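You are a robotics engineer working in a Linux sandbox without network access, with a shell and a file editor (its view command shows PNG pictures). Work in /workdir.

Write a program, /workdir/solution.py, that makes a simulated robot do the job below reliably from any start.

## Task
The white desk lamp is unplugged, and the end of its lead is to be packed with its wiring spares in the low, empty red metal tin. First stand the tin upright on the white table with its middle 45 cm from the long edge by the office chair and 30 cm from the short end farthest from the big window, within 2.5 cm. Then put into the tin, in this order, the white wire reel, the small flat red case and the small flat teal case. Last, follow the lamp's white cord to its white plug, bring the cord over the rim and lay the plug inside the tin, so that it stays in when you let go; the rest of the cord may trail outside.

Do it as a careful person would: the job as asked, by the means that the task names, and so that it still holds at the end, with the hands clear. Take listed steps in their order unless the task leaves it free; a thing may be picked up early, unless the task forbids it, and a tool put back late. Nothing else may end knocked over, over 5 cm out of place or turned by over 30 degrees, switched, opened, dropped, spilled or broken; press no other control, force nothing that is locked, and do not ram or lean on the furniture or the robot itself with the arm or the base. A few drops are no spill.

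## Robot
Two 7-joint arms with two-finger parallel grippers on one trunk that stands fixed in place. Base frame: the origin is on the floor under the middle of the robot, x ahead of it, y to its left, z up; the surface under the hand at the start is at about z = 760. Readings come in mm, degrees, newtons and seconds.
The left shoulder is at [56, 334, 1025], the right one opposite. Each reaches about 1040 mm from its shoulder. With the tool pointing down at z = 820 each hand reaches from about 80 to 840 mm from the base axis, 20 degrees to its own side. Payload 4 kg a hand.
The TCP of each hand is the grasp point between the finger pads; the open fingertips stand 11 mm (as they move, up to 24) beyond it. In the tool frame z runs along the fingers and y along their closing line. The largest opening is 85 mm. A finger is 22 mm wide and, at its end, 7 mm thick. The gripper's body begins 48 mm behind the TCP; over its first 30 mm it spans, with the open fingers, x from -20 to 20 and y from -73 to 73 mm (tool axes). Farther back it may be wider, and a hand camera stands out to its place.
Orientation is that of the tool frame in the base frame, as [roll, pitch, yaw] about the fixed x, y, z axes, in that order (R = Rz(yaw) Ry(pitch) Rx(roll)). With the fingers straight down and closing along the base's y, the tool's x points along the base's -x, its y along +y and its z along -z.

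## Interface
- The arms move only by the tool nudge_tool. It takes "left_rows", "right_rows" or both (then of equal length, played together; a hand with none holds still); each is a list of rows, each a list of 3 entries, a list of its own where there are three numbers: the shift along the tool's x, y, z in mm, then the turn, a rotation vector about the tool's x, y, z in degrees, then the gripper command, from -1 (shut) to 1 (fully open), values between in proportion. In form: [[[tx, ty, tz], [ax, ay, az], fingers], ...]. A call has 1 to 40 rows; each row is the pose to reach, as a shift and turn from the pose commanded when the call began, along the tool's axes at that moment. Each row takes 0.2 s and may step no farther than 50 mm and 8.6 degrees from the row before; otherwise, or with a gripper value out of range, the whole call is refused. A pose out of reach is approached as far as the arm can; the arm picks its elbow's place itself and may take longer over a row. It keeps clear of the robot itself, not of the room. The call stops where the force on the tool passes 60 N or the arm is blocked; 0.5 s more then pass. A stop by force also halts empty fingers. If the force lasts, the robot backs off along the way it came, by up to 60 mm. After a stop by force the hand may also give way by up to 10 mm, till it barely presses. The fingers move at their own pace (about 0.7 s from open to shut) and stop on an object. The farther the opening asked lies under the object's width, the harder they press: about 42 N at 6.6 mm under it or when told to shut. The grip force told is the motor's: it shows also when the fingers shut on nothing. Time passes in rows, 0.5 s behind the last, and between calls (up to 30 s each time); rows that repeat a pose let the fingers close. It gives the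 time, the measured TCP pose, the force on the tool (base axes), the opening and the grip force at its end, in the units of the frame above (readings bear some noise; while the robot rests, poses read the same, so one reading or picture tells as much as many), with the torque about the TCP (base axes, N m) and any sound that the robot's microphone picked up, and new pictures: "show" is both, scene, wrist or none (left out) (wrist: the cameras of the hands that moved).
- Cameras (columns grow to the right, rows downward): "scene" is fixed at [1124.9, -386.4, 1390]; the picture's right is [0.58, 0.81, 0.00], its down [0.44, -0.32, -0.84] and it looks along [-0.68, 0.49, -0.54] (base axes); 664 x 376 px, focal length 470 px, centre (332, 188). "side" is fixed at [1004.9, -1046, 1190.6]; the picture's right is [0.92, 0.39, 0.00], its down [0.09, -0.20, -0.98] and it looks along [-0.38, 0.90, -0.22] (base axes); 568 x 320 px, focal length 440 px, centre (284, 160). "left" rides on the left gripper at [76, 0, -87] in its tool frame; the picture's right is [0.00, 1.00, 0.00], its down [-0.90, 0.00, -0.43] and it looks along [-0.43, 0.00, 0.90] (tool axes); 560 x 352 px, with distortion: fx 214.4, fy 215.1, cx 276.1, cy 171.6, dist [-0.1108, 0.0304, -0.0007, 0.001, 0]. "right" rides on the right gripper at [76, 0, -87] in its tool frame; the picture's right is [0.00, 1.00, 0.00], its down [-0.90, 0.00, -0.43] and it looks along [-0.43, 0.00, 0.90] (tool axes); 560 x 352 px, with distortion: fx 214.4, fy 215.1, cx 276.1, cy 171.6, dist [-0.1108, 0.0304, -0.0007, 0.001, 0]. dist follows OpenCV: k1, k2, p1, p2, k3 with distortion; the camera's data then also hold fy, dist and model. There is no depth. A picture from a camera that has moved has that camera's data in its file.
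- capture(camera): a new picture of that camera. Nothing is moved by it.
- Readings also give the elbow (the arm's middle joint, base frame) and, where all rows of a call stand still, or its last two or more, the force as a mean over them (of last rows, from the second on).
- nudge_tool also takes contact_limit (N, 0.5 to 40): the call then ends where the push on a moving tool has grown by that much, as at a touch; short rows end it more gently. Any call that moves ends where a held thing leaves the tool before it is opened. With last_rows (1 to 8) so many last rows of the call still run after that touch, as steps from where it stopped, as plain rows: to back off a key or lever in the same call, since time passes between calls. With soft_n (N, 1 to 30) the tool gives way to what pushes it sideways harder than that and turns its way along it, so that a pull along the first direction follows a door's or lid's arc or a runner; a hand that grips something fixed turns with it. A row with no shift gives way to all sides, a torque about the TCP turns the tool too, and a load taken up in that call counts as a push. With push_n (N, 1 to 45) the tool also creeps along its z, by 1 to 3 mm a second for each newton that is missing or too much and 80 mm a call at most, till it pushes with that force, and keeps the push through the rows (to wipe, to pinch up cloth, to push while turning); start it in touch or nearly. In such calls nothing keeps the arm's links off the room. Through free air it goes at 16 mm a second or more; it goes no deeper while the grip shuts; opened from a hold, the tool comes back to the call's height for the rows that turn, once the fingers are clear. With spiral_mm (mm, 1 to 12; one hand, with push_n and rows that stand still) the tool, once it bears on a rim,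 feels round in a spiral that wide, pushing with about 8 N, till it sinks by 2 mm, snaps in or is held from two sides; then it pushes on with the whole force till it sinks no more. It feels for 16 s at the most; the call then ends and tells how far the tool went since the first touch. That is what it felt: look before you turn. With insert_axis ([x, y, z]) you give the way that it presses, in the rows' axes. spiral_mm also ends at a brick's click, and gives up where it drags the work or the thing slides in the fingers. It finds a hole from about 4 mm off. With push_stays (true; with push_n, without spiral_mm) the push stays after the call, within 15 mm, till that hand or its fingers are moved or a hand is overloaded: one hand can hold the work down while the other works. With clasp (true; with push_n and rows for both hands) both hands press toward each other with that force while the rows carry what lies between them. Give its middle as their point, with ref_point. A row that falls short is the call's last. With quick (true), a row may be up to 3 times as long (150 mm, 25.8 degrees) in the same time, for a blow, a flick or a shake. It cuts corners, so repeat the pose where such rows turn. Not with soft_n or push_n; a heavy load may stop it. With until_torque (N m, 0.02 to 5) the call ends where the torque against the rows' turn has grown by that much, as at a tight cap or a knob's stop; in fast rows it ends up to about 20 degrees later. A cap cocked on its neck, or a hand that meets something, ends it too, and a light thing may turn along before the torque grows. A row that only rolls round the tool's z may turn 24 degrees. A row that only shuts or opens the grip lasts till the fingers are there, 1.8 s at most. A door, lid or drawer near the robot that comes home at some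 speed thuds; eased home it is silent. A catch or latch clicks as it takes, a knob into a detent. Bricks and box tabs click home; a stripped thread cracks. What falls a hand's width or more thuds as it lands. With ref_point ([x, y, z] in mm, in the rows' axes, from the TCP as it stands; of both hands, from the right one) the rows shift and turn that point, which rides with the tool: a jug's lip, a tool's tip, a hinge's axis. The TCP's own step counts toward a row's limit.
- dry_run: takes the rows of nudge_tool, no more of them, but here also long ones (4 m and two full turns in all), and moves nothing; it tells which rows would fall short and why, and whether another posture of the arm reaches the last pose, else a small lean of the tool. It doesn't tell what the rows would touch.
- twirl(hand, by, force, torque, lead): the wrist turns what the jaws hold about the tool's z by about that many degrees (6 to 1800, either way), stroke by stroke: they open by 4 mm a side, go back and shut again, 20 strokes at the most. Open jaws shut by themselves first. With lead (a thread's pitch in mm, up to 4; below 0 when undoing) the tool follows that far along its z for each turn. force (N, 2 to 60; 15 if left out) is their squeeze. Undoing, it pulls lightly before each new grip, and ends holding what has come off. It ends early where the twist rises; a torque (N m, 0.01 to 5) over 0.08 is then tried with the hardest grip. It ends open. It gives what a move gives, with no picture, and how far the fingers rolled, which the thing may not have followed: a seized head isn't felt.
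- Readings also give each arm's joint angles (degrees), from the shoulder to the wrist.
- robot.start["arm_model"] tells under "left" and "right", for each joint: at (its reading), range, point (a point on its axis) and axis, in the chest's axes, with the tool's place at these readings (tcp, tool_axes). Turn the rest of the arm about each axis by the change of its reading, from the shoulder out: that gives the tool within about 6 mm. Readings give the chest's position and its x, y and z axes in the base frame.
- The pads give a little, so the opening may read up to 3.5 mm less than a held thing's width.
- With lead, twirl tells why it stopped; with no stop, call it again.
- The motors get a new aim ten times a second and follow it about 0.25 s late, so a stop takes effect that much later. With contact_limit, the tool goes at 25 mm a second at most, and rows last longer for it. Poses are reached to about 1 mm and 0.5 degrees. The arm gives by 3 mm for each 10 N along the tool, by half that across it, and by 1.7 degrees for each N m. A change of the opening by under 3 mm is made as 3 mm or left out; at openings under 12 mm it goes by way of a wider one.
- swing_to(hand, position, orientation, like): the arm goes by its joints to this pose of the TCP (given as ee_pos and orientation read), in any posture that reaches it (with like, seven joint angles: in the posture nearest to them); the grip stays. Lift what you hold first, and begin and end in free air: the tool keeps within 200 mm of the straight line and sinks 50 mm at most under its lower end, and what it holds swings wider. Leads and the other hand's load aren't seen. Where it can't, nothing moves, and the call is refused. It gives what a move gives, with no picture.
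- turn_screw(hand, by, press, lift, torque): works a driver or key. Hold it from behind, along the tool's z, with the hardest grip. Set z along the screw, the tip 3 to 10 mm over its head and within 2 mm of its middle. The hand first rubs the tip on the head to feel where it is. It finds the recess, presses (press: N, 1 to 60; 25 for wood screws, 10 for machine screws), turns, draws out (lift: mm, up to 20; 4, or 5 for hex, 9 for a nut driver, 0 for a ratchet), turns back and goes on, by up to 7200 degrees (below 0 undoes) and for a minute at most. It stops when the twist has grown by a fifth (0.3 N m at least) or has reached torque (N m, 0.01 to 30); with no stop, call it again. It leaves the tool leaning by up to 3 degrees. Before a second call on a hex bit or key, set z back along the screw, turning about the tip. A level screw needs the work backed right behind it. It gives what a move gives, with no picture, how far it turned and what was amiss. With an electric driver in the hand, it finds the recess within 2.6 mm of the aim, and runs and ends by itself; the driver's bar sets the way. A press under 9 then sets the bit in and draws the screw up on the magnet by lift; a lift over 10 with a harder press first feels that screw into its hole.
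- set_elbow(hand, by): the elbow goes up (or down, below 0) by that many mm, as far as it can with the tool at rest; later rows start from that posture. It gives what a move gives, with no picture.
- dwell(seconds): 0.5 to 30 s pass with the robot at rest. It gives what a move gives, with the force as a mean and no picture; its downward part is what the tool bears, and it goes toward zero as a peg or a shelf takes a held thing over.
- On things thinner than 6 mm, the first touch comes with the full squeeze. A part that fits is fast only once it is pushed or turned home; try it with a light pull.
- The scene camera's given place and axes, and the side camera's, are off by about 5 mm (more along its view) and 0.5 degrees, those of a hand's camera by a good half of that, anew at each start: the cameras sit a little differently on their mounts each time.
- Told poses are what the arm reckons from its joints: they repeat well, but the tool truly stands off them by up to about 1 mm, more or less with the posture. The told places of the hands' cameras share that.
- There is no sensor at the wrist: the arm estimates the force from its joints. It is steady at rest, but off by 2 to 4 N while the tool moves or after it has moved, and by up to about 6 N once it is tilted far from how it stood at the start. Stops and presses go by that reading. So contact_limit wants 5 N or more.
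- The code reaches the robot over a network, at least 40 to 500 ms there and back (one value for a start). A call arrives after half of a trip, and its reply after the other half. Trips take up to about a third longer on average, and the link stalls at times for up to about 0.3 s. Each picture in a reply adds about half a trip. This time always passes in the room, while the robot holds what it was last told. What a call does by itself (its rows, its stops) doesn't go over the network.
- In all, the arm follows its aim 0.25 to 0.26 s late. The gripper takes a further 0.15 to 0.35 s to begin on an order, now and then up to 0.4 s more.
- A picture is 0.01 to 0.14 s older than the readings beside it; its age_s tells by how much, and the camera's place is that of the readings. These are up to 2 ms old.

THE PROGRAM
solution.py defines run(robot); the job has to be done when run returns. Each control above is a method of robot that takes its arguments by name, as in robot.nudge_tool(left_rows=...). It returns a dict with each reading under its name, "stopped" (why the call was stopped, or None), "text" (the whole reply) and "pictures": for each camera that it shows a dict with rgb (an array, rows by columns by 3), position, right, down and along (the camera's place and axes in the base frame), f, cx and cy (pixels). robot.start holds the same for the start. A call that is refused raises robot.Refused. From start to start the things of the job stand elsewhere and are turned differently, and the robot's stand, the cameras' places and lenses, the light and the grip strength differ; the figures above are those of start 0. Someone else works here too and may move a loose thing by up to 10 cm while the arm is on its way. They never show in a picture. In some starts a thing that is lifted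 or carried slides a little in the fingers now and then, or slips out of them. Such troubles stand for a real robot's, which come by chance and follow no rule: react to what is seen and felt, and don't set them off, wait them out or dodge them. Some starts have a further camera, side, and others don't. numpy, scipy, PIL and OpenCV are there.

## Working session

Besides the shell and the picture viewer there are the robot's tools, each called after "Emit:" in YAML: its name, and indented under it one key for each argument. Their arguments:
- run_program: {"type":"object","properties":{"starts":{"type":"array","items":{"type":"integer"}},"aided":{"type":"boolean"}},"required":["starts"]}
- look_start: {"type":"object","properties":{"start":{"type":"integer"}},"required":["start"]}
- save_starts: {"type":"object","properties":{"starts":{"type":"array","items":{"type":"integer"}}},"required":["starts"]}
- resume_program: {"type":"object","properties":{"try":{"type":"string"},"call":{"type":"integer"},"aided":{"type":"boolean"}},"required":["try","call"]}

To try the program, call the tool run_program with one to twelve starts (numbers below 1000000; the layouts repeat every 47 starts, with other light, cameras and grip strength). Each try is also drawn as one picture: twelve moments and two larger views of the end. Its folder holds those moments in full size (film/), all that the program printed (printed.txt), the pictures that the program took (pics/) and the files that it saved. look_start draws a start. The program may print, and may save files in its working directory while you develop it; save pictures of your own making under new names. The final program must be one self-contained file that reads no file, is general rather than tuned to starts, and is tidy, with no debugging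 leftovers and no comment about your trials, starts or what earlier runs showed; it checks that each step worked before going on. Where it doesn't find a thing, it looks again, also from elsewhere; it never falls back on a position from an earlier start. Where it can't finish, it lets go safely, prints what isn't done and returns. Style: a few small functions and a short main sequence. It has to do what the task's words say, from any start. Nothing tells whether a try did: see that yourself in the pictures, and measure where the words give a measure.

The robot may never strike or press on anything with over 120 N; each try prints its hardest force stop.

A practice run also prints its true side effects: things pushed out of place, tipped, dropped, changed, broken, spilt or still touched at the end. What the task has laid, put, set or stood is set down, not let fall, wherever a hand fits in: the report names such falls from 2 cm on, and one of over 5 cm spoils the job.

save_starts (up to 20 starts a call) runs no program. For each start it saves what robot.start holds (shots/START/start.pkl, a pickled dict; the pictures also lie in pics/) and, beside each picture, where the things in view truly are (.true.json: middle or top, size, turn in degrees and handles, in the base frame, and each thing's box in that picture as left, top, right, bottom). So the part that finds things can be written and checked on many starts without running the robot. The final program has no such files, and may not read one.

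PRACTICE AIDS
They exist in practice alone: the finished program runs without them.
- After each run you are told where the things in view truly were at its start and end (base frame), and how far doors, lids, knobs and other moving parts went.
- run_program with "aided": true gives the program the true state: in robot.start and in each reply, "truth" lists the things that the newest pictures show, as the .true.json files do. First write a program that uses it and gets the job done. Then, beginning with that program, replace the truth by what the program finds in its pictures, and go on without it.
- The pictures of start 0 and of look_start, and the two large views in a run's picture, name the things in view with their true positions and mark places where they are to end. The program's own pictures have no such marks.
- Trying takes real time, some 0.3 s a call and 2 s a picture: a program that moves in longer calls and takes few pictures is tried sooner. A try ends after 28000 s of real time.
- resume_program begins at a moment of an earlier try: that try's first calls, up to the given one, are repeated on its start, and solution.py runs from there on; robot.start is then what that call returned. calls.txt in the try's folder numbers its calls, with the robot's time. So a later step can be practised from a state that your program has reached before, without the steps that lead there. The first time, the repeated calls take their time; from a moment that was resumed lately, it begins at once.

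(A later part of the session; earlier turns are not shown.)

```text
sL t 21.6 err [-0.  -0.3 -0.8] 0.3 str 382 F [-2.8, -0.2, -1.8] w 85.3 0.1 [-4.9, 0.2, -62.2, 118.2, 48.3, 34.6, -71.5] None
clear 163.88372244997998
f0 t 24.1 err [0.4 0.2 0.1] 0.4 str 428 F [-3.1, 0.9, -0.1] w 85.3 0.0 [-15.9, 27.5, -41.6, 109.3, 91.3, 16.9, -82.5] None
clear 80.6404386842283
f1 t 26.2 err [-0.5  0.2  0.6] 0.1 str 513 F [-3.4, -1.6, -2.3] w 85.3 0.1 [-23.5, 47.8, -37.8, 91.7, 118.3, 22.0, -100.4] None
(0, 78, 250, np.float64(38.80909189979688))
p0 t 29.5 err [-0.5  0.3  0.7] 0.2 str 687 F [-3.4, -0.3, -0.3] w 85.3 0.1 [-21.8, 68.7, -54.3, 41.1, 63.9, 50.0, -24.0] None
(20, 40, 220, np.float64(28.877406878222132))
p2 t 32.7 err [1.2 0.1 3.1] 0.3 str 571 F [-1.5, -0.7, -0.2] w 85.3 0.0 [-7.2, 72.2, -25.3, 78.4, 143.6, 61.6, -141.4] None
(30, 50, 190, np.float64(35.447649174677395))
p3 t 33.9 err [-1.8 -0.5 -4.1] 0.4 str 642 F [-1.7, -0.9, 0.3] w 85.3 0.1 [-3.9, 75.8, -31.1, 58.4, 118.9, 57.5, -117.5] None

start 3: the program ran to its end; ended at 38 s after 10 calls; force stops 0; side effects: none; picture: runs/003_start3/film.png
truly, at the start (base frame, mm): scrap tin middle [440.0, 113.0, 790.0], turned -40.0 degrees; art table top top [1117.0, -438.0, 760.0], turned -45.0 degrees; wire reel middle [443.0, -111.0, 770.0], turned -12.0 degrees; clip case middle [375.0, -18.0, 767.0], turned 165.0 degrees; washer case middle [580.0, -28.0, 767.0], turned 122.0 degrees; desk lamp plug middle [1018.0, 499.0, 778.0], turned -80.0 degrees
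truly, at the end (base frame, mm): scrap tin middle [440.0, 113.0, 790.0], turned -40.0 degrees; wire reel middle [443.0, -111.0, 770.0], turned -12.0 degrees; clip case middle [375.0, -18.0, 767.0], turned 165.0 degrees; washer case middle [580.0, -28.0, 767.0], turned 122.0 degrees; desk lamp plug middle [1018.0, 499.0, 778.0], turned -80.0 degrees; small speaker middle [976.0, 566.0, 815.0], turned -35.0 degrees; desk lamp cord middle [1075.0, 392.0, 774.0]; box canvas middle [1138.0, 474.0, 910.0], turned -45.0 degrees; box canvas middle [1160.0, 354.0, 860.0], turned -45.0 degrees; acrylic paint bottle middle [749.0, 623.0, 713.0], turned -74.0 degrees; acrylic paint bottle middle [707.0, 594.0, 713.0], turned -58.0 degrees; sticker box middle [799.0, 743.0, 744.0], turned -45.0 degrees; acrylic paint bottle middle [675.0, 619.0, 713.0], turned -58.0 degrees; desk lamp middle [1117.0, 110.0, 980.0], turned -45.0 degrees; acrylic paint bottle middle [679.0, 679.0, 713.0], turned -57.0 degrees; acrylic paint bottle middle [643.0, 644.0, 713.0], turned -11.0 degrees
truly, parts that move: desk lamp head turns from 0 (shut) to 70 (open) degrees: -0 at the start, -0 to -0 on the way, -0 at the end
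.0, 0.0, 180.0]
left_ft_force: [0.1, -0.3, -0.2]
left_ft_torque: [0.01, 0.13, -0.03]
left_grip_width: 85.1
left_grasp_force: 0.1
left_joint angles: [-40.3, 34.6, -79.5, 89.5, 34.1, 84.4, 139.3]
left_elbow: [231.0, 489.0, 1374.9]
right_ee_pos: [399.7, -400.1, 1099.9]
right_orientation: [-179.9, -20.0, -0.3]
right_ft_force: [0.9, 0.1, 1.8]
right_ft_torque: [0.03, 0.29, -0.02]
right_grip_width: 85.1
right_grasp_force: 0.0
right_joint angles: [-19.0, -9.1, -1.7, 108.1, -6.9, 61.9, 19.3]
right_elbow: [-4.9, -312.9, 1439.8]
chest position: [-0.1, -0.0, 1024.8]
chest axes: [[1.0, 0.0, 0.0], [0.0, 1.0, 0.0], [0.0, 0.0, 1.0]]
sR t 9.5 err [-0.6  1.4 -0.5] 0.4 str 389 F [0.8, -2.2, 0.8] w 85.1 0.1 [-11.5, 1.1, -33.1, 117.2, 37.3, 25.0, -49.9] None
 t 12.2 err [-1.  -0.1  0.7] 0.2 str 439 F [-0.3, 0.1, -0.2] w 85.1 0.0 [-8.1, -9.5, 7.5, 108.4, -4.9, 61.7, 17.4] None
time_s: 20.2
left_ee_pos: [450.0, 250.1, 1099.7]
left_orientation: [-179.9, -30.0, -10.2]
left_ft_force: [-0.4, -2.7, -3.0]
left_ft_torque: [0.32, -0.13, -0.14]
left_grip_width: 85.1
left_grasp_force: 0.0
left_joint angles: [-3.9, -8.4, -13.5, 111.6, -2.7, 46.6, 1.6]
left_elbow: [-2.8, 331.1, 1440.9]
right_ee_pos: [399.3, -400.4, 1100.6]
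right_orientation: [-180.0, -20.0, 0.0]
right_ft_force: [-0.3, 0.8, -0.5]
right_ft_torque: [-0.12, -0.07, 0.1]
right_grip_width: 85.1
right_grasp_force: 0.0
right_joint angles: [-8.1, -9.4, 7.3, 108.3, -4.6, 61.8, 17.0]
right_elbow: [-8.1, -326.0, 1440.0]
chest position: [-0.1, -0.0, 1024.8]
chest axes: [[1.0, 0.0, 0.0], [0.0, 1.0, 0.0], [0.0, 0.0, 1.0]]
sL t 22.4 err [ 0.7 -0.4  0.4] 0.4 str 376 F [-0.3, -5.1, -2.1] w 85.1 0.0 [-4.5, -2.0, -49.9, 119.3, 38.3, 27.0, -55.4] None
clear 170.28907512876054
f0 t 25.9 err [ 0.2 -1.9  0.5] 0.4 str 451 F [0.0, -1.4, -3.5] w 85.1 0.1 [-7.4, 26.7, -26.1, 105.0, 76.7, 10.8, -70.8] None
clear 85.9624732380231
f1 t 28.4 err [-0.5 -0.3 -0.8] 0.1 str 548 F [-1.2, -2.2, -3.7] w 85.1 0.0 [-15.9, 47.3, -22.2, 84.3, 110.9, 12.4, -99.9] None
(0, 70, 250, np.float64(27.32446460760769))
p0 t 31.3 err [-0.7  0.5  0.4] 0.2 str 684 F [0.7, -3.1, -4.3] w 85.1 0.0 [-22.7, 69.8, -45.7, 42.3, 62.5, 36.5, -27.3] None
(20, 40, 220, np.float64(25.815172366303287))
p2 t 35.8 err [ 0.8  1.2 -0.9] 0.2 str 623 F [1.0, -3.1, -2.9] w 85.1 0.2 [-0.9, 74.5, -8.5, 64.3, 133.7, 47.2, -143.7] None
(30, 50, 190, np.float64(29.437515919130533))
p3 t 37.6 err [-0.3 -0.2 -0. ] 0.3 str 694 F [0.7, 0.4, -2.8] w 85.1 0.1 [0.7, 80.4, -15.5, 39.2, 99.8, 45.8, -106.3] None

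start 4: the program ran to its end; ended at 38 s after 11 calls; force stops 0; side effects: none; picture: runs/003_start4/film.png
truly, at the start (base frame, mm): scrap tin middle [494.0, 43.0, 790.0], turned 76.0 degrees; art table top top [1082.0, -403.0, 760.0], turned -45.0 degrees; wire reel middle [330.0, -22.0, 770.0], turned 67.0 degrees; clip case middle [395.0, 121.0, 767.0], turned 49.0 degrees; washer case middle [612.0, -306.0, 767.0], turned 23.0 degrees; desk lamp plug middle [970.0, 527.0, 781.0], turned 53.0 degrees; thread spool middle [714.0, -318.0, 782.0], turned -45.0 degrees
truly, at the end (base frame, mm): scrap tin middle [494.0, 43.0, 790.0], turned 76.0 degrees; wire reel middle [330.0, -22.0, 770.0], turned 67.0 degrees; clip case middle [395.0, 121.0, 767.0], turned 49.0 degrees; washer case middle [612.0, -306.0, 767.0], turned 23.0 degrees; desk lamp plug middle [970.0, 527.0, 781.0], turned 53.0 degrees; small speaker middle [940.0, 601.0, 815.0], turned -35.0 degrees; desk lamp cord middle [1049.0, 416.0, 776.0]; box canvas middle [1103.0, 510.0, 910.0], turned -45.0 degrees; box canvas middle [1124.0, 389.0, 860.0], turned -45.0 degrees; acrylic paint bottle middle [714.0, 658.0, 713.0], turned -74.0 degrees; acrylic paint bottle middle [672.0, 630.0, 713.0], turned -58.0 degrees; sticker box middle [763.0, 778.0, 744.0], turned -45.0 degrees; acrylic paint bottle middle [640.0, 654.0, 713.0], turned -58.0 degrees; desk lamp middle [1082.0, 145.0, 980.0], turned -45.0 degrees; acrylic paint bottle middle [643.0, 714.0, 713.0], turned -57.0 degrees; acrylic paint bottle middle [608.0, 679.0, 713.0], turned -11.0 degrees
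truly, parts that move: desk lamp head turns from 0 (shut) to 70 (open) degrees: -0 at the start, -0 to -0 on the way, -0 at the end
 84.8, 31.7, 95.1, 144.0]
left_elbow: [200.0, 492.9, 1387.1]
right_ee_pos: [399.9, -399.6, 1100.5]
right_orientation: [-180.0, -20.1, -0.1]
right_ft_force: [0.7, 0.0, -0.2]
right_ft_torque: [0.01, 0.12, 0.04]
right_grip_width: 85.2
right_grasp_force: 0.0
right_joint angles: [-18.7, -9.1, -1.5, 108.1, -6.8, 61.8, 19.3]
right_elbow: [-4.8, -314.2, 1440.0]
chest position: [-0.0, -0.0, 1024.9]
chest axes: [[1.0, 0.0, 0.0], [0.0, 1.0, 0.0], [0.0, 0.0, 1.0]]
sR t 9.5 err [-0.3  0.5 -1.1] 0.4 str 379 F [-0.5, 0.6, 1.7] w 85.2 0.1 [-19.5, -1.2, -49.6, 119.0, 42.0, 29.5, -61.3] None
 t 12.0 err [-1.3  0.2 -0.7] 0.6 str 439 F [-0.4, 0.8, 1.4] w 85.2 0.2 [-5.8, -9.7, 9.6, 108.8, -4.6, 61.4, 16.6] None
time_s: 20.1
left_ee_pos: [450.1, 249.7, 1100.1]
left_orientation: [179.8, -29.9, -9.9]
left_ft_force: [-0.4, -0.7, -0.1]
left_ft_torque: [0.11, -0.09, 0.14]
left_grip_width: 85.2
left_grasp_force: 0.1
left_joint angles: [-0.4, -8.3, -10.5, 111.5, -2.0, 46.8, 0.6]
left_elbow: [-1.9, 335.2, 1440.9]
right_ee_pos: [398.7, -400.0, 1099.5]
right_orientation: [-179.8, -20.1, -0.3]
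right_ft_force: [0.0, 1.3, 1.2]
right_ft_torque: [-0.24, 0.05, -0.01]
right_grip_width: 85.2
right_grasp_force: 0.0
right_joint angles: [-5.8, -9.6, 9.3, 108.6, -4.3, 61.5, 16.4]
right_elbow: [-10.0, -328.1, 1440.0]
chest position: [-0.0, -0.0, 1024.9]
chest axes: [[1.0, 0.0, 0.0], [0.0, 1.0, 0.0], [0.0, 0.0, 1.0]]
sL t 21.7 err [-0.8  0.6 -1.2] 0.2 str 342 F [1.8, -1.0, -0.1] w 85.2 0.1 [-5.6, -13.8, -41.5, 126.2, 9.6, 23.0, -26.0] None
clear 173.17216230695175
f0 t 25.5 err [ 1.2 -0.8  2.6] 0.3 str 411 F [-1.4, -1.7, 0.3] w 85.2 0.0 [-15.7, 22.8, -32.5, 112.8, 96.0, 12.1, -90.6] None
clear 92.8488433882561
f1 t 27.7 err [ 0.6 -1.6 -0.4] 0.3 str 514 F [-0.7, -1.3, 1.7] w 85.2 0.3 [-24.8, 46.2, -31.7, 91.4, 120.4, 18.3, -105.5] None
(0, 78, 250, np.float64(41.447750961312686))
p0 t 31.2 err [-0.2  0.8 -1.2] 0.4 str 698 F [-0.5, 0.5, -0.8] w 85.2 0.1 [-23.6, 70.2, -52.0, 34.9, 59.9, 51.3, -19.6] None
(-10, 58, 250, np.float64(24.65581537039339))
p1 t 33.5 err [-0.3 -0.4  1.7] 0.2 str 581 F [-1.7, -0.1, -1.7] w 85.2 0.0 [-18.2, 55.4, 0.3, 76.2, 60.8, -16.3, -51.1] None
(10, 48, 190, np.float64(26.879243613069477))
p2 t 35.7 err [-0.1 -0.1 -1.4] 0.5 str 586 F [-0.5, 0.5, 0.0] w 85.2 0.0 [17.3, 75.5, 48.0, 76.6, 3.4, -23.7, -53.4] None
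(30, 50, 190, np.float64(39.95266579919746))
p3 t 38.0 err [ 0.6  1.4 -0.3] 0.3 str 653 F [-1.4, -0.7, -0.6] w 85.2 0.1 [26.2, 85.9, 67.3, 56.4, -15.6, 16.3, -63.2] None

start 6: the program ran to its end; ended at 39 s after 11 calls; force stops 0; side effects: none; picture: runs/003_start6/film.png
truly, at the start (base frame, mm): scrap tin middle [477.0, 62.0, 790.0], turned -155.0 degrees; wire reel middle [709.0, -344.0, 770.0], turned 141.0 degrees; clip case middle [614.0, -120.0, 767.0], turned -62.0 degrees; washer case middle [832.0, -302.0, 767.0], turned -39.0 degrees; desk lamp plug middle [868.0, 121.0, 781.0], turned 124.0 degrees; thread spool middle [750.0, -424.0, 782.0], turned -45.0 degrees
truly, at the end (base frame, mm): scrap tin middle [477.0, 62.0, 790.0], turned -155.0 degrees; wire reel middle [709.0, -344.0, 770.0], turned 141.0 degrees; clip case middle [614.0, -120.0, 767.0], turned -62.0 degrees; washer case middle [832.0, -302.0, 767.0], turned -39.0 degrees; desk lamp plug middle [868.0, 121.0, 781.0], turned 124.0 degrees; desk lamp cord middle [995.0, 200.0, 780.0]; desk lamp switch middle [1097.0, 6.0, 784.0], slid to 0.0 (shut 0.0, open 16.0); desk lamp middle [1117.0, 39.0, 980.0], turned -45.0 degrees; desk lamp head middle [1014.0, -12.0, 1062.0], turned to -0.0 degrees (shut 0.0, open 70.0); box canvas middle [1160.0, 283.0, 860.0], turned -45.0 degrees; small speaker middle [976.0, 495.0, 815.0], turned -35.0 degrees
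truly, parts that move: desk lamp head turns from 0 (shut) to 70 (open) degrees: -0 at the start, -0 to -0 on the way, -0 at the end; desk lamp switch slides from 0 (shut) to 16 (open) mm: 0 at the start, 0 to 0 on the way, 0 at the end
85.6, 137.0]
left_elbow: [207.0, 375.0, 1417.0]
right_ee_pos: [399.8, -399.7, 1099.8]
right_orientation: [180.0, -20.1, 0.0]
right_ft_force: [-1.4, 1.6, -2.2]
right_ft_torque: [-0.33, -0.22, -0.11]
right_grip_width: 85.1
right_grasp_force: 0.1
right_joint angles: [-19.4, -9.0, -2.0, 108.1, -7.1, 61.9, 19.8]
right_elbow: [-4.0, -312.9, 1439.9]
chest position: [0.1, -0.1, 1024.9]
chest axes: [[1.0, 0.0, 0.0], [0.0, 1.0, 0.0], [0.0, 0.0, 1.0]]
sR t 9.6 err [ 0.3 -0.4  0. ] 0.1 str 375 F [0.1, 0.7, -3.2] w 85.1 0.1 [-15.6, -2.4, -21.1, 120.2, 9.6, 19.0, -13.6] None
 t 11.6 err [-0.7  0.9  0.1] 0.5 str 439 F [-1.8, 0.5, -1.3] w 85.1 0.0 [-18.8, -9.4, -1.4, 108.6, -7.1, 61.4, 19.7] None
time_s: 19.3
left_ee_pos: [450.2, 250.1, 1100.0]
left_orientation: [179.8, -30.2, -10.0]
left_ft_force: [-0.7, -2.1, -1.5]
left_ft_torque: [0.11, -0.26, 0.4]
left_grip_width: 85.1
left_grasp_force: 0.0
left_joint angles: [-3.7, -8.5, -13.1, 111.8, -3.0, 46.4, 1.8]
left_elbow: [-4.0, 330.9, 1441.0]
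right_ee_pos: [399.4, -399.3, 1099.8]
right_orientation: [179.9, -20.2, 0.0]
right_ft_force: [-1.1, 0.2, -2.4]
right_ft_torque: [-0.12, -0.17, 0.0]
right_grip_width: 85.1
right_grasp_force: 0.1
right_joint angles: [-18.8, -9.2, -1.6, 108.4, -6.8, 61.6, 19.4]
right_elbow: [-5.9, -313.0, 1440.0]
chest position: [-0.0, -0.1, 1024.9]
chest axes: [[1.0, 0.0, 0.0001], [0.0, 1.0, 0.0], [-0.0001, 0.0, 1.0]]
sL t 22.5 err [ 0.6  1.  -1.2] 0.4 str 416 F [-1.7, 0.9, -0.9] w 85.1 0.0 [18.0, 7.8, -42.8, 111.8, 54.2, 39.0, -75.7] None
clear 163.78210454354272
f0 t 25.3 err [0.7 0.4 0.7] 0.2 str 464 F [0.3, -2.1, -0.8] w 85.1 0.0 [-1.2, 28.1, -25.0, 102.4, 73.7, 11.4, -67.5] None
clear 75.52748255287014
f1 t 28.7 err [-0.5 -3.4 -0. ] 0.3 str 544 F [1.7, -1.0, -0.9] w 85.1 0.2 [-11.0, 46.7, -21.5, 85.4, 114.3, 12.2, -103.7] None
(0, 78, 190, np.float64(43.66129128760127))
p0 t 31.2 err [-0.4  0.9  0.4] 0.4 str 609 F [-1.3, 0.0, -1.1] w 85.1 0.1 [32.1, 57.5, 37.2, 70.1, 119.0, -30.7, -139.1] None
(-30, 58, 190, np.float64(38.782454018157935))
p1 t 33.8 err [ 0.5 -0.3  0. ] 0.4 str 578 F [-2.6, -0.6, 0.8] w 85.1 0.1 [-21.0, 67.5, -38.4, 75.9, 120.0, -14.6, -63.9] None
(0, 48, 190, np.float64(26.928555936121782))
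p2 t 37.0 err [ 0.1 -0.4 -0.1] 0.1 str 484 F [-0.1, -0.2, 0.2] w 85.1 0.0 [-24.4, 99.8, -84.2, 97.5, 167.0, 60.0, -81.8] None
(30, 50, 190, np.float64(40.75402609554078))
p3 t 38.9 err [-0.3  0.6  0.2] 0.3 str 564 F [-0.1, -0.5, -2.4] w 85.1 0.0 [1.1, 93.3, -80.2, 79.7, 156.1, 91.4, -101.9] None

start 7: the program ran to its end; ended at 35 s after 10 calls; force stops 0; side effects: none; picture: runs/003_start7/film.png
truly, at the start (base frame, mm): scrap tin middle [350.0, -46.0, 790.0], turned 5.0 degrees; wire reel middle [721.0, -114.0, 770.0], turned 37.0 degrees; clip case middle [612.0, -141.0, 767.0], turned -63.0 degrees; washer case middle [600.0, -33.0, 767.0], turned 80.0 degrees; desk lamp plug middle [925.0, 390.0, 781.0], turned -135.0 degrees
truly, at the end (base frame, mm): scrap tin middle [350.0, -46.0, 790.0], turned 5.0 degrees; wire reel middle [721.0, -114.0, 770.0], turned 37.0 degrees; clip case middle [612.0, -141.0, 767.0], turned -63.0 degrees; washer case middle [600.0, -33.0, 767.0], turned 80.0 degrees; desk lamp plug middle [925.0, 390.0, 781.0], turned -135.0 degrees; desk lamp cord middle [1001.0, 329.0, 796.0]; small speaker middle [940.0, 531.0, 815.0], turned -35.0 degrees; box canvas middle [1124.0, 319.0, 860.0], turned -45.0 degrees; box canvas middle [1103.0, 439.0, 910.0], turned -45.0 degrees; acrylic paint bottle middle [714.0, 587.0, 713.0], turned -74.0 degrees; acrylic paint bottle middle [672.0, 559.0, 713.0], turned -58.0 degrees; desk lamp middle [1082.0, 75.0, 980.0], turned -45.0 degrees; acrylic paint bottle middle [640.0, 584.0, 713.0], turned -58.0 degrees; desk lamp switch middle [1062.0, 41.0, 784.0], slid to 0.0 (shut 0.0, open 16.0); sticker box middle [763.0, 707.0, 744.0], turned -45.0 degrees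; acrylic paint bottle middle [608.0, 608.0, 713.0], turned -11.0 degrees
truly, parts that move: desk lamp head turns from 0 (shut) to 70 (open) degrees: -0 at the start, -0 to -0 on the way, -0 at the end; desk lamp switch slides from 0 (shut) to 16 (open) mm: 0 at the start, 0 to 0 on the way, 0 at the end
ion: [180.0, 0.0, -179.9]
left_ft_force: [-1.0, -0.6, 0.6]
left_ft_torque: [0.08, -0.1, 0.0]
left_grip_width: 85.1
left_grasp_force: 0.1
left_joint angles: [-0.7, 20.0, -38.1, 86.4, 12.4, 78.0, 141.5]
left_elbow: [199.9, 338.1, 1421.9]
right_ee_pos: [399.7, -399.7, 1100.2]
right_orientation: [-179.9, -20.1, -0.1]
right_ft_force: [1.0, 1.9, -1.0]
right_ft_torque: [-0.28, 0.09, -0.21]
right_grip_width: 85.1
right_grasp_force: 0.0
right_joint angles: [-17.5, -9.1, -0.4, 108.2, -6.7, 61.8, 19.2]
right_elbow: [-4.8, -315.0, 1440.1]
chest position: [0.0, 0.1, 1024.9]
chest axes: [[1.0, 0.0, 0.0], [0.0, 1.0, 0.0], [0.0, 0.0, 1.0]]
sR t 8.8 err [-0.1 -0.7 -0.6] 0.4 str 363 F [2.8, -0.3, -1.2] w 85.1 0.0 [-25.5, -5.4, -36.5, 121.8, 14.3, 20.8, -23.5] None
 t 10.8 err [-0.6  1.  -0.6] 0.6 str 439 F [2.0, 0.4, 1.0] w 85.1 0.1 [-16.0, -9.5, 0.8, 108.8, -6.5, 61.1, 18.8] None
time_s: 18.7
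left_ee_pos: [450.0, 249.5, 1099.5]
left_orientation: [179.9, -29.9, -10.1]
left_ft_force: [-0.1, 0.6, 0.5]
left_ft_torque: [-0.05, 0.07, -0.02]
left_grip_width: 85.1
left_grasp_force: 0.1
left_joint angles: [-2.8, -8.3, -12.5, 111.6, -2.6, 46.7, 1.4]
left_elbow: [-3.0, 332.0, 1441.1]
right_ee_pos: [399.6, -399.0, 1099.6]
right_orientation: [179.9, -20.4, -0.2]
right_ft_force: [1.7, 2.0, 0.1]
right_ft_torque: [-0.28, 0.26, -0.1]
right_grip_width: 85.1
right_grasp_force: 0.0
right_joint angles: [-16.0, -9.4, 0.6, 108.6, -6.3, 61.3, 18.5]
right_elbow: [-8.0, -316.0, 1440.0]
chest position: [0.0, 0.1, 1024.9]
chest axes: [[1.0, 0.0, 0.0], [0.0, 1.0, 0.0], [0.0, 0.0, 1.0]]
sL t 21.0 err [ 0.3 -0.1  0.3] 0.3 str 386 F [-2.3, 1.6, -1.9] w 85.1 0.0 [-1.1, 1.4, -58.5, 117.2, 48.8, 35.4, -71.4] None
clear 165.9328787585341
f0 t 24.4 err [ 0.8 -0.4  0.7] 0.2 str 434 F [-0.4, 0.9, 0.1] w 85.1 0.1 [-10.8, 26.4, -34.7, 108.2, 88.3, 14.0, -81.2] None
clear 80.27340388845428
f1 t 26.6 err [-0.2  0.5  0.8] 0.4 str 519 F [0.5, -1.5, 0.1] w 85.1 0.0 [-21.4, 47.3, -34.5, 90.8, 119.4, 20.2, -103.0] None
(0, 78, 190, np.float64(74.64170205038657))
p0 t 29.9 err [ 0.2  0.6 -0.2] 0.2 str 639 F [-1.5, -1.1, -0.5] w 85.1 0.0 [-21.3, 65.9, -46.0, 58.5, 66.3, 37.8, -36.2] None
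(20, 40, 220, np.float64(28.87740687822202))
p2 t 33.5 err [ 0.  -0.5 -0.5] 0.1 str 523 F [-1.4, 2.8, 0.8] w 85.1 0.0 [-2.6, 69.3, -23.9, 89.9, 144.3, 68.4, -147.9] None
(30, 50, 190, np.float64(33.09245695965865))
p3 t 34.9 err [ 0.5 -0.3  0.6] 0.3 str 593 F [-0.7, 3.3, 1.4] w 85.1 0.0 [-0.9, 70.8, -30.0, 72.5, 122.0, 61.9, -127.0] None

start 9: the program ran to its end; ended at 35 s after 10 calls; force stops 0; side effects: none; picture: runs/003_start9/film.png
truly, at the start (base frame, mm): scrap tin middle [535.0, -18.0, 790.0], turned 33.0 degrees; wire reel middle [608.0, -302.0, 770.0], turned -90.0 degrees; clip case middle [673.0, 30.0, 767.0], turned -86.0 degrees; washer case middle [709.0, -153.0, 767.0], turned 84.0 degrees; desk lamp plug middle [1009.0, 492.0, 781.0], turned 102.0 degrees
truly, at the end (base frame, mm): scrap tin middle [535.0, -18.0, 790.0], turned 33.0 degrees; wire reel middle [608.0, -302.0, 770.0], turned -90.0 degrees; clip case middle [673.0, 30.0, 767.0], turned -86.0 degrees; washer case middle [709.0, -153.0, 767.0], turned 84.0 degrees; desk lamp plug middle [1009.0, 492.0, 781.0], turned 102.0 degrees; small speaker middle [976.0, 566.0, 815.0], turned -35.0 degrees; desk lamp cord middle [1076.0, 388.0, 771.0]; box canvas middle [1138.0, 474.0, 910.0], turned -45.0 degrees; box canvas middle [1160.0, 354.0, 860.0], turned -45.0 degrees; acrylic paint bottle middle [749.0, 623.0, 713.0], turned -74.0 degrees; acrylic paint bottle middle [707.0, 594.0, 713.0], turned -58.0 degrees; sticker box middle [799.0, 743.0, 744.0], turned -45.0 degrees; acrylic paint bottle middle [675.0, 619.0, 713.0], turned -58.0 degrees; desk lamp middle [1117.0, 110.0, 980.0], turned -45.0 degrees; acrylic paint bottle middle [679.0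, 679.0, 713.0], turned -57.0 degrees; acrylic paint bottle middle [643.0, 644.0, 713.0], turned -11.0 degrees
truly, parts that move: desk lamp head turns from 0 (shut) to 70 (open) degrees: -0 at the start, -0 to -0 on the way, -0 at the end
orientation: [-180.0, 0.0, 180.0]
left_ft_force: [-0.2, 0.0, 0.3]
left_ft_torque: [0.04, 0.01, 0.12]
left_grip_width: 85.2
left_grasp_force: 0.2
left_joint angles: [-1.2, 17.8, -36.0, 86.3, 10.6, 79.2, 144.5]
left_elbow: [185.1, 339.0, 1427.0]
right_ee_pos: [399.8, -400.1, 1099.7]
right_orientation: [179.9, -19.9, 0.3]
right_ft_force: [0.8, 0.3, 0.4]
right_ft_torque: [-0.05, 0.28, 0.19]
right_grip_width: 85.2
right_grasp_force: 0.0
right_joint angles: [-13.3, -9.1, 3.0, 108.1, -5.7, 61.9, 18.5]
right_elbow: [-6.2, -320.1, 1439.9]
chest position: [0.1, -0.1, 1025.1]
chest axes: [[1.0, 0.0, 0.0], [0.0, 1.0, 0.0], [0.0, 0.0, 1.0]]
sR t 9.8 err [ 1.1 -0.1  0.5] 0.4 str 389 F [-1.7, 0.8, 1.4] w 85.2 0.1 [-5.7, 1.1, -27.8, 117.1, 38.7, 25.6, -52.2] None
 t 12.4 err [ 0.2 -0.6  0.4] 0.4 str 439 F [0.3, -0.4, -0.1] w 85.2 0.1 [-8.1, -9.4, 7.6, 108.4, -4.9, 61.6, 17.7] None
time_s: 20.4
left_ee_pos: [450.4, 250.0, 1099.8]
left_orientation: [179.8, -30.1, -9.9]
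left_ft_force: [0.8, -0.7, 0.2]
left_ft_torque: [0.3, 0.25, 0.17]
left_grip_width: 85.2
left_grasp_force: 0.0
left_joint angles: [-3.6, -8.4, -13.1, 111.6, -2.8, 46.5, 1.4]
left_elbow: [-3.1, 331.9, 1441.1]
right_ee_pos: [400.4, -400.6, 1100.3]
right_orientation: [180.0, -20.2, 0.2]
right_ft_force: [0.1, -0.9, 1.0]
right_ft_torque: [0.05, -0.19, 0.18]
right_grip_width: 85.2
right_grasp_force: 0.1
right_joint angles: [-8.1, -9.4, 7.5, 108.3, -4.8, 61.6, 17.5]
right_elbow: [-8.1, -326.0, 1440.0]
chest position: [0.1, -0.1, 1025.1]
chest axes: [[1.0, 0.0, 0.0], [0.0, 1.0, 0.0], [0.0, 0.0, 1.0]]
sL t 22.4 err [-0.8 -0.3 -0.3] 0.3 str 375 F [0.0, -0.6, -1.7] w 85.2 0.0 [-4.2, -2.5, -49.0, 119.6, 36.4, 26.5, -53.1] None
clear 170.43305575541822
f0 t 25.0 err [ 0.1  0.3 -0.6] 0.5 str 450 F [-0.6, -1.0, -1.9] w 85.2 0.1 [-8.0, 26.7, -26.2, 105.5, 80.2, 10.4, -74.1] None
clear 86.2055982153583
f1 t 27.1 err [-1.1  1.5  1.2] 0.4 str 547 F [0.4, -3.3, -1.2] w 85.2 0.0 [-14.7, 46.5, -19.6, 84.4, 110.6, 11.0, -101.0] None
(0, 70, 250, np.float64(36.62719417554884))
p0 t 29.9 err [-0.2  0.6  0.8] 0.4 str 674 F [-0.2, -1.9, -1.7] w 85.2 0.0 [7.2, 67.6, 52.9, 49.0, 107.3, -39.0, -145.4] None
(10, 48, 220, np.float64(27.346833236537492))
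p2 t 32.6 err [ 0.2 -0.3  0.1] 0.3 str 595 F [1.0, -1.9, -2.6] w 85.2 0.0 [25.5, 81.9, 66.6, 74.0, 27.0, -23.2, -92.8] None
(30, 50, 190, np.float64(46.471589824851435))
p3 t 34.5 err [-0.1  0.3 -0. ] 0.4 str 684 F [0.6, -1.9, -1.2] w 85.2 0.0 [19.7, 82.1, 46.8, 44.9, 29.4, 23.2, -90.9] None

start 10: the program ran to its end; ended at 42 s after 11 calls; force stops 0; side effects: none; picture: runs/003_start10/film.png
truly, at the start (base frame, mm): scrap tin middle [721.0, -74.0, 790.0], turned -10.0 degrees; art table top top [1117.0, -438.0, 760.0], turned -45.0 degrees; wire reel middle [586.0, -276.0, 770.0], turned -26.0 degrees; clip case middle [495.0, 197.0, 767.0], turned 62.0 degrees; washer case middle [598.0, -152.0, 767.0], turned -25.0 degrees; desk lamp plug middle [932.0, 107.0, 779.0], turned 32.0 degrees
truly, at the end (base frame, mm): scrap tin middle [721.0, -74.0, 790.0], turned -10.0 degrees; art table top top [1117.0, -438.0, 760.0], turned -45.0 degrees; wire reel middle [586.0, -276.0, 770.0], turned -26.0 degrees; clip case middle [495.0, 197.0, 767.0], turned 62.0 degrees; washer case middle [598.0, -152.0, 767.0], turned -25.0 degrees; desk lamp plug middle [932.0, 107.0, 779.0], turned 32.0 degrees; desk lamp cord middle [995.0, 162.0, 770.0]; desk lamp switch middle [1097.0, 76.0, 784.0], slid to 0.0 (shut 0.0, open 16.0); desk lamp middle [1117.0, 110.0, 980.0], turned -45.0 degrees; desk lamp head middle [1014.0, 58.0, 1062.0], turned to -0.0 degrees (shut 0.0, open 70.0); stapler arm middle [1230.0, -15.0, 801.0], turned to -0.0 degrees (shut 0.0, open 9.0); stapler middle [1230.0, -14.0, 776.0], turned -107.0 degrees; box canvas middle [1160.0, 354.0, 860.0], turned -45.0 degrees; painted tin middle [1269.0, 202.0, 897.0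], turned -45.0 degrees
truly, parts that move: desk lamp head turns from 0 (shut) to 70 (open) degrees: -0 at the start, -0 to -0 on the way, -0 at the end; desk lamp switch slides from 0 (shut) to 16 (open) mm: 0 at the start, 0 to 0 on the way, 0 at the end; stapler arm turns from 0 (shut) to 9 (open) degrees: -0 at the start, -0 to -0 on the way, -0 at the end
 74.8, 11.1, 90.7, 143.5]
left_elbow: [187.1, 337.1, 1426.2]
right_ee_pos: [400.1, -400.1, 1099.6]
right_orientation: [179.9, -19.8, -0.1]
right_ft_force: [-0.9, 2.3, -1.8]
right_ft_torque: [-0.25, -0.15, -0.16]
right_grip_width: 85.1
right_grasp_force: 0.1
right_joint angles: [-18.6, -8.9, -1.5, 108.0, -6.7, 62.0, 19.2]
right_elbow: [-3.0, -314.1, 1439.8]
chest position: [-0.0, -0.1, 1024.7]
chest axes: [[1.0, 0.0, 0.0], [0.0, 1.0, 0.0], [0.0, 0.0, 1.0]]
sR t 9.4 err [0.  0.7 0.9] 0.1 str 388 F [-1.0, 0.6, -0.9] w 85.1 0.0 [-11.9, 0.8, -34.1, 117.3, 38.2, 25.5, -51.5] None
 t 11.8 err [ 0.4 -0.6  0.2] 0.7 str 439 F [0.5, 1.3, -1.2] w 85.1 0.1 [-10.1, -9.3, 6.2, 108.4, -5.7, 61.6, 18.7] None
time_s: 19.8
left_ee_pos: [450.1, 249.4, 1100.0]
left_orientation: [-180.0, -30.3, -10.1]
left_ft_force: [-0.5, -1.0, -0.5]
left_ft_torque: [0.13, -0.14, 0.03]
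left_grip_width: 85.1
left_grasp_force: 0.0
left_joint angles: [-3.9, -8.6, -13.5, 111.8, -2.8, 46.3, 1.5]
left_elbow: [-3.9, 330.9, 1441.2]
right_ee_pos: [400.5, -400.6, 1100.0]
right_orientation: [-179.9, -20.1, 0.4]
right_ft_force: [-0.5, 0.8, -0.7]
right_ft_torque: [-0.24, -0.16, -0.18]
right_grip_width: 85.1
right_grasp_force: 0.0
right_joint angles: [-10.1, -9.2, 6.0, 108.3, -5.4, 61.7, 18.3]
right_elbow: [-7.0, -324.1, 1440.1]
chest position: [-0.0, -0.1, 1024.7]
chest axes: [[1.0, 0.0, 0.0], [0.0, 1.0, 0.0], [0.0, 0.0, 1.0]]
sL t 21.7 err [ 0.1  0.2 -0.6] 0.5 str 374 F [-0.6, 0.2, -0.4] w 85.1 0.0 [-5.1, -2.8, -49.7, 119.5, 35.2, 26.7, -52.4] None
clear 170.37773856739855
f0 t 24.9 err [ 0.3 -0.9  1.9] 0.1 str 448 F [-1.1, -0.9, -0.1] w 85.1 0.0 [-9.8, 26.9, -29.6, 105.5, 81.3, 12.8, -74.8] None
clear 86.21152371505853
f1 t 27.2 err [0.5 0.1 0.3] 0.4 str 545 F [-0.7, -0.8, 0.5] w 85.1 0.1 [-17.4, 47.5, -24.2, 84.5, 110.4, 12.8, -97.9] None
(0, 62, 190, np.float64(34.70571224721273))
p0 t 30.3 err [ 1.4  1.2 -1.3] 0.3 str 591 F [-1.8, -0.4, 1.4] w 85.1 0.1 [-0.6, 64.1, -30.8, 72.8, 121.5, 18.4, -99.9] None
(-30, 50, 190, np.float64(37.764517363325425))
p1 t 32.8 err [ 0.7 -1.3  0.3] 0.1 str 626 F [-0.9, 1.3, 2.1] w 85.1 0.1 [-23.5, 82.7, -56.2, 62.5, 153.8, -12.1, -82.1] None
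(0, 40, 220, np.float64(26.87740687822202))
p2 t 39.5 err [-0.4 -0.3  0.2] 0.3 str 515 F [-1.1, 0.2, 2.2] w 85.1 0.1 [33.2, 69.5, 30.9, 93.4, 1.5, -54.2, -30.5] None
(30, 50, 190, np.float64(31.07142509336643))
p3 t 41.7 err [ 0.4  0.1 -0.3] 0.4 str 626 F [-1.1, -1.1, 0.5] w 85.1 0.1 [58.5, 88.8, 75.6, 65.8, -48.9, 14.7, -36.5] None

start 12: the program ran to its end; ended at 36 s after 10 calls; force stops 0; side effects: none; picture: runs/003_start12/film.png
truly, at the start (base frame, mm): scrap tin middle [721.0, -78.0, 790.0], turned -24.0 degrees; wire reel middle [529.0, -188.0, 770.0], turned -110.0 degrees; clip case middle [508.0, -48.0, 767.0], turned -7.0 degrees; washer case middle [828.0, -231.0, 767.0], turned -126.0 degrees; desk lamp plug middle [1004.0, 420.0, 781.0], turned -98.0 degrees
truly, at the end (base frame, mm): scrap tin middle [721.0, -78.0, 790.0], turned -24.0 degrees; wire reel middle [529.0, -188.0, 770.0], turned -110.0 degrees; clip case middle [508.0, -48.0, 767.0], turned -7.0 degrees; washer case middle [828.0, -231.0, 767.0], turned -126.0 degrees; desk lamp plug middle [1004.0, 420.0, 781.0], turned -98.0 degrees; small speaker middle [976.0, 495.0, 815.0], turned -35.0 degrees; desk lamp cord middle [1057.0, 308.0, 791.0]; box canvas middle [1138.0, 404.0, 910.0], turned -45.0 degrees; box canvas middle [1160.0, 283.0, 860.0], turned -45.0 degrees; acrylic paint bottle middle [749.0, 552.0, 713.0], turned -74.0 degrees; acrylic paint bottle middle [707.0, 524.0, 713.0], turned -58.0 degrees; sticker box middle [799.0, 672.0, 744.0], turned -45.0 degrees; acrylic paint bottle middle [675.0, 548.0, 713.0], turned -58.0 degrees; desk lamp middle [1117.0, 39.0, 980.0], turned -45.0 degrees; acrylic paint bottle middle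 [679.0, 608.0, 713.0], turned -57.0 degrees; acrylic paint bottle middle [643.0, 573.0, 713.0], turned -11.0 degrees
truly, parts that move: desk lamp head turns from 0 (shut) to 70 (open) degrees: -0 at the start, -0 to -0 on the way, -0 at the end
_orientation: [180.0, 0.0, -180.0]
left_ft_force: [1.2, -0.8, 0.5]
left_ft_torque: [0.3, 0.18, 0.13]
left_grip_width: 85.3
left_grasp_force: 0.1
left_joint angles: [9.5, 19.1, -28.3, 70.9, 8.9, 92.2, 143.8]
left_elbow: [194.0, 314.1, 1423.0]
right_ee_pos: [400.2, -399.6, 1100.1]
right_orientation: [-180.0, -20.1, 0.2]
right_ft_force: [-0.7, 0.5, 0.1]
right_ft_torque: [0.17, -0.01, -0.05]
right_grip_width: 85.3
right_grasp_force: 0.0
right_joint angles: [-17.3, -9.1, -0.2, 108.2, -6.6, 61.7, 19.3]
right_elbow: [-5.1, -314.8, 1440.0]
chest position: [0.3, -0.0, 1024.9]
chest axes: [[1.0, 0.0, 0.0], [0.0, 1.0, 0.0], [0.0, 0.0, 1.0]]
sR t 9.3 err [-0.1 -0.7 -0.6] 0.4 str 377 F [-0.8, -0.7, -0.5] w 85.3 0.0 [-13.3, -1.8, -20.1, 119.7, 13.9, 19.4, -18.6] None
 t 11.3 err [-0.4  0.2  0.1] 0.8 str 439 F [0.2, 0.4, 0.3] w 85.3 0.0 [-17.0, -9.2, 0.7, 108.4, -7.5, 61.7, 20.4] None
time_s: 19.3
left_ee_pos: [450.0, 250.5, 1100.1]
left_orientation: [-180.0, -29.8, -10.3]
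left_ft_force: [-1.2, 2.8, 1.3]
left_ft_torque: [-0.32, -0.1, -0.22]
left_grip_width: 85.3
left_grasp_force: 0.0
left_joint angles: [-3.5, -8.3, -13.0, 111.4, -2.8, 47.0, 1.8]
left_elbow: [-2.0, 331.9, 1440.9]
right_ee_pos: [400.0, -400.1, 1099.9]
right_orientation: [-179.6, -20.2, 0.1]
right_ft_force: [0.2, 1.5, -0.6]
right_ft_torque: [0.01, 0.07, -0.07]
right_grip_width: 85.3
right_grasp_force: 0.1
right_joint angles: [-16.9, -9.1, 0.5, 108.2, -7.2, 61.8, 20.0]
right_elbow: [-5.3, -315.9, 1440.0]
chest position: [0.3, -0.0, 1024.9]
chest axes: [[1.0, 0.0, 0.0], [0.0, 1.0, 0.0], [0.0, 0.0, 1.0]]
sL t 21.9 err [ 1.5 -1.1 -0.3] 0.4 str 416 F [1.6, 0.5, 1.4] w 85.3 0.1 [18.7, 7.8, -41.8, 112.1, 55.5, 38.5, -76.7] None
clear 164.05821163552707
f0 t 24.6 err [ 0.  2. -0.] 0.5 str 466 F [-0.4, -0.1, 2.2] w 85.3 0.1 [-2.6, 28.6, -26.7, 101.9, 72.3, 12.5, -65.9] None
clear 75.9152859462685
f1 t 26.9 err [ 0.6 -1.1  0.6] 0.5 str 547 F [0.1, -0.5, 1.4] w 85.3 0.0 [-11.6, 47.1, -21.8, 84.7, 114.6, 11.9, -103.7] None
(0, 70, 250, np.float64(35.91530925385231))
p0 t 29.4 err [-0.8  0.8  0.9] 0.1 str 661 F [-1.0, 1.0, 0.9] w 85.3 0.1 [11.5, 64.3, 47.2, 53.7, 111.4, -35.7, -143.6] None
(20, 40, 220, np.float64(28.87740687822202))
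p2 t 33.3 err [-0.1  0.7 -1.9] 0.3 str 600 F [-2.0, 1.5, 0.7] w 85.3 0.1 [39.6, 96.1, 80.2, 73.3, 17.2, -9.8, -108.0] None
(30, 50, 190, np.float64(31.505159061006793))
p3 t 35.4 err [ 0.4 -1.4  0.8] 0.2 str 670 F [-2.9, 1.9, 1.3] w 85.3 0.0 [26.4, 80.9, 48.9, 50.3, 28.2, 20.3, -91.8] None

start 13: the program ran to its end; ended at 38 s after 10 calls; force stops 0; side effects: none; picture: runs/003_start13/film.png
truly, at the start (base frame, mm): scrap tin middle [755.0, 47.0, 790.0], turned -89.0 degrees; art table top top [1117.0, -438.0, 760.0], turned -45.0 degrees; wire reel middle [534.0, -231.0, 770.0], turned -60.0 degrees; clip case middle [530.0, -2.0, 767.0], turned 169.0 degrees; washer case middle [805.0, -213.0, 767.0], turned 57.0 degrees; desk lamp plug middle [1004.0, 492.0, 781.0], turned -111.0 degrees
truly, at the end (base frame, mm): scrap tin middle [755.0, 47.0, 790.0], turned -89.0 degrees; art table top top [1117.0, -438.0, 760.0], turned -45.0 degrees; wire reel middle [534.0, -231.0, 770.0], turned -60.0 degrees; clip case middle [530.0, -2.0, 767.0], turned 169.0 degrees; washer case middle [805.0, -213.0, 767.0], turned 57.0 degrees; desk lamp plug middle [1004.0, 492.0, 781.0], turned -111.0 degrees; small speaker middle [976.0, 566.0, 815.0], turned -35.0 degrees; desk lamp cord middle [1056.0, 381.0, 790.0]; box canvas middle [1138.0, 474.0, 910.0], turned -45.0 degrees; box canvas middle [1160.0, 354.0, 860.0], turned -45.0 degrees; acrylic paint bottle middle [749.0, 623.0, 713.0], turned -74.0 degrees; acrylic paint bottle middle [707.0, 594.0, 713.0], turned -58.0 degrees; sticker box middle [799.0, 743.0, 744.0], turned -45.0 degrees; acrylic paint bottle middle [675.0, 619.0, 713.0], turned -58.0 degrees; desk lamp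 middle [1117.0, 110.0, 980.0], turned -45.0 degrees; acrylic paint bottle middle [679.0, 679.0, 713.0], turned -57.0 degrees
truly, parts that move: desk lamp head turns from 0 (shut) to 70 (open) degrees: -0 at the start, -0 to -0 on the way, -0 at the end; desk lamp switch slides from 0 (shut) to 16 (open) mm: 0 at the start, 0 to 0 on the way, 0 at the end
on: [180.0, -0.1, 180.0]
left_ft_force: [0.2, 0.8, 1.2]
left_ft_torque: [-0.19, 0.04, 0.15]
left_grip_width: 85.2
left_grasp_force: 0.0
left_joint angles: [-7.8, 27.1, -39.6, 78.3, 17.1, 80.7, 148.5]
left_elbow: [245.9, 361.9, 1401.2]
right_ee_pos: [400.1, -399.8, 1100.1]
right_orientation: [180.0, -20.2, -0.2]
right_ft_force: [-1.4, 0.0, 0.2]
right_ft_torque: [-0.2, -0.2, -0.02]
right_grip_width: 85.2
right_grasp_force: 0.0
right_joint angles: [-17.8, -9.1, -0.7, 108.2, -6.6, 61.7, 19.0]
right_elbow: [-5.0, -314.9, 1439.9]
chest position: [-0.1, -0.1, 1024.9]
chest axes: [[1.0, 0.0, 0.0], [0.0, 1.0, 0.0], [0.0, 0.0, 1.0]]
sR t 9.9 err [-1.1  0.4 -0.8] 0.4 str 387 F [-2.9, -0.5, 0.0] w 85.2 0.0 [-11.0, 0.4, -31.2, 117.8, 35.0, 24.4, -47.3] None
 t 12.4 err [0.4 0.3 0.4] 0.5 str 439 F [-1.7, -0.5, -1.1] w 85.2 0.1 [-10.4, -9.5, 5.5, 108.5, -5.5, 61.3, 17.7] None
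time_s: 20.6
left_ee_pos: [450.3, 250.1, 1100.3]
left_orientation: [-180.0, -30.1, -10.0]
left_ft_force: [-1.2, 2.7, 1.1]
left_ft_torque: [-0.18, -0.1, -0.11]
left_grip_width: 85.2
left_grasp_force: 0.0
left_joint angles: [-4.8, -8.5, -14.2, 111.5, -3.0, 46.6, 1.6]
left_elbow: [-4.0, 330.2, 1440.9]
right_ee_pos: [400.5, -399.9, 1099.9]
right_orientation: [-180.0, -20.3, -0.2]
right_ft_force: [-2.9, 1.2, -0.3]
right_ft_torque: [-0.15, -0.35, 0.04]
right_grip_width: 85.2
right_grasp_force: 0.0
right_joint angles: [-10.4, -9.4, 5.3, 108.4, -5.1, 61.4, 17.2]
right_elbow: [-8.2, -323.0, 1439.9]
chest position: [-0.1, -0.1, 1024.9]
chest axes: [[1.0, 0.0, 0.0], [0.0, 1.0, 0.0], [0.0, 0.0, 1.0]]
sL t 22.7 err [-0.4 -0.8  0.2] 0.2 str 379 F [-0.6, 4.3, 1.9] w 85.2 0.2 [-5.0, -1.5, -51.7, 118.9, 39.1, 27.5, -56.6] None
clear 169.58390270786686
f0 t 26.1 err [ 0.4 -0.2  1.6] 0.1 str 450 F [-0.4, 2.0, 0.9] w 85.2 0.0 [-8.1, 26.8, -27.8, 105.1, 79.1, 12.0, -73.1] None
clear 84.99175314139589
f1 t 28.3 err [-0.5  0.6 -0.4] 0.4 str 545 F [-1.2, 3.3, 3.2] w 85.2 0.1 [-15.7, 47.0, -22.1, 84.7, 111.0, 11.9, -99.6] None
(0, 70, 250, np.float64(33.90697449264723))
p0 t 31.5 err [ 0.   1.2 -0.5] 0.4 str 669 F [-1.0, 2.0, 2.2] w 85.2 0.0 [4.9, 64.5, 41.9, 50.7, 118.5, -33.4, -147.9] None
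(10, 48, 220, np.float64(22.86166062064794))
p2 t 35.4 err [ 0.2 -0.6  1.2] 0.2 str 591 F [-2.5, 1.3, 3.7] w 85.2 0.1 [29.4, 97.0, 92.8, 75.6, 36.3, -35.0, -128.7] None
(30, 50, 190, np.float64(42.376814393097746))
p3 t 38.0 err [-0.3  0.5 -1.1] 0.2 str 679 F [-2.6, 2.3, 1.5] w 85.2 0.0 [12.5, 77.3, 20.8, 46.1, 68.5, 31.3, -108.5] None

start 14: the program ran to its end; ended at 34 s after 10 calls; force stops 0; side effects: none; picture: runs/003_start14/film.png
truly, at the start (base frame, mm): scrap tin middle [767.0, -34.0, 790.0], turned -53.0 degrees; art table top top [1082.0, -473.0, 760.0], turned -45.0 degrees; wire reel middle [560.0, 31.0, 770.0], turned -105.0 degrees; clip case middle [619.0, -85.0, 767.0], turned 85.0 degrees; washer case middle [680.0, -285.0, 767.0], turned 31.0 degrees; desk lamp plug middle [982.0, 460.0, 776.0], turned -67.0 degrees
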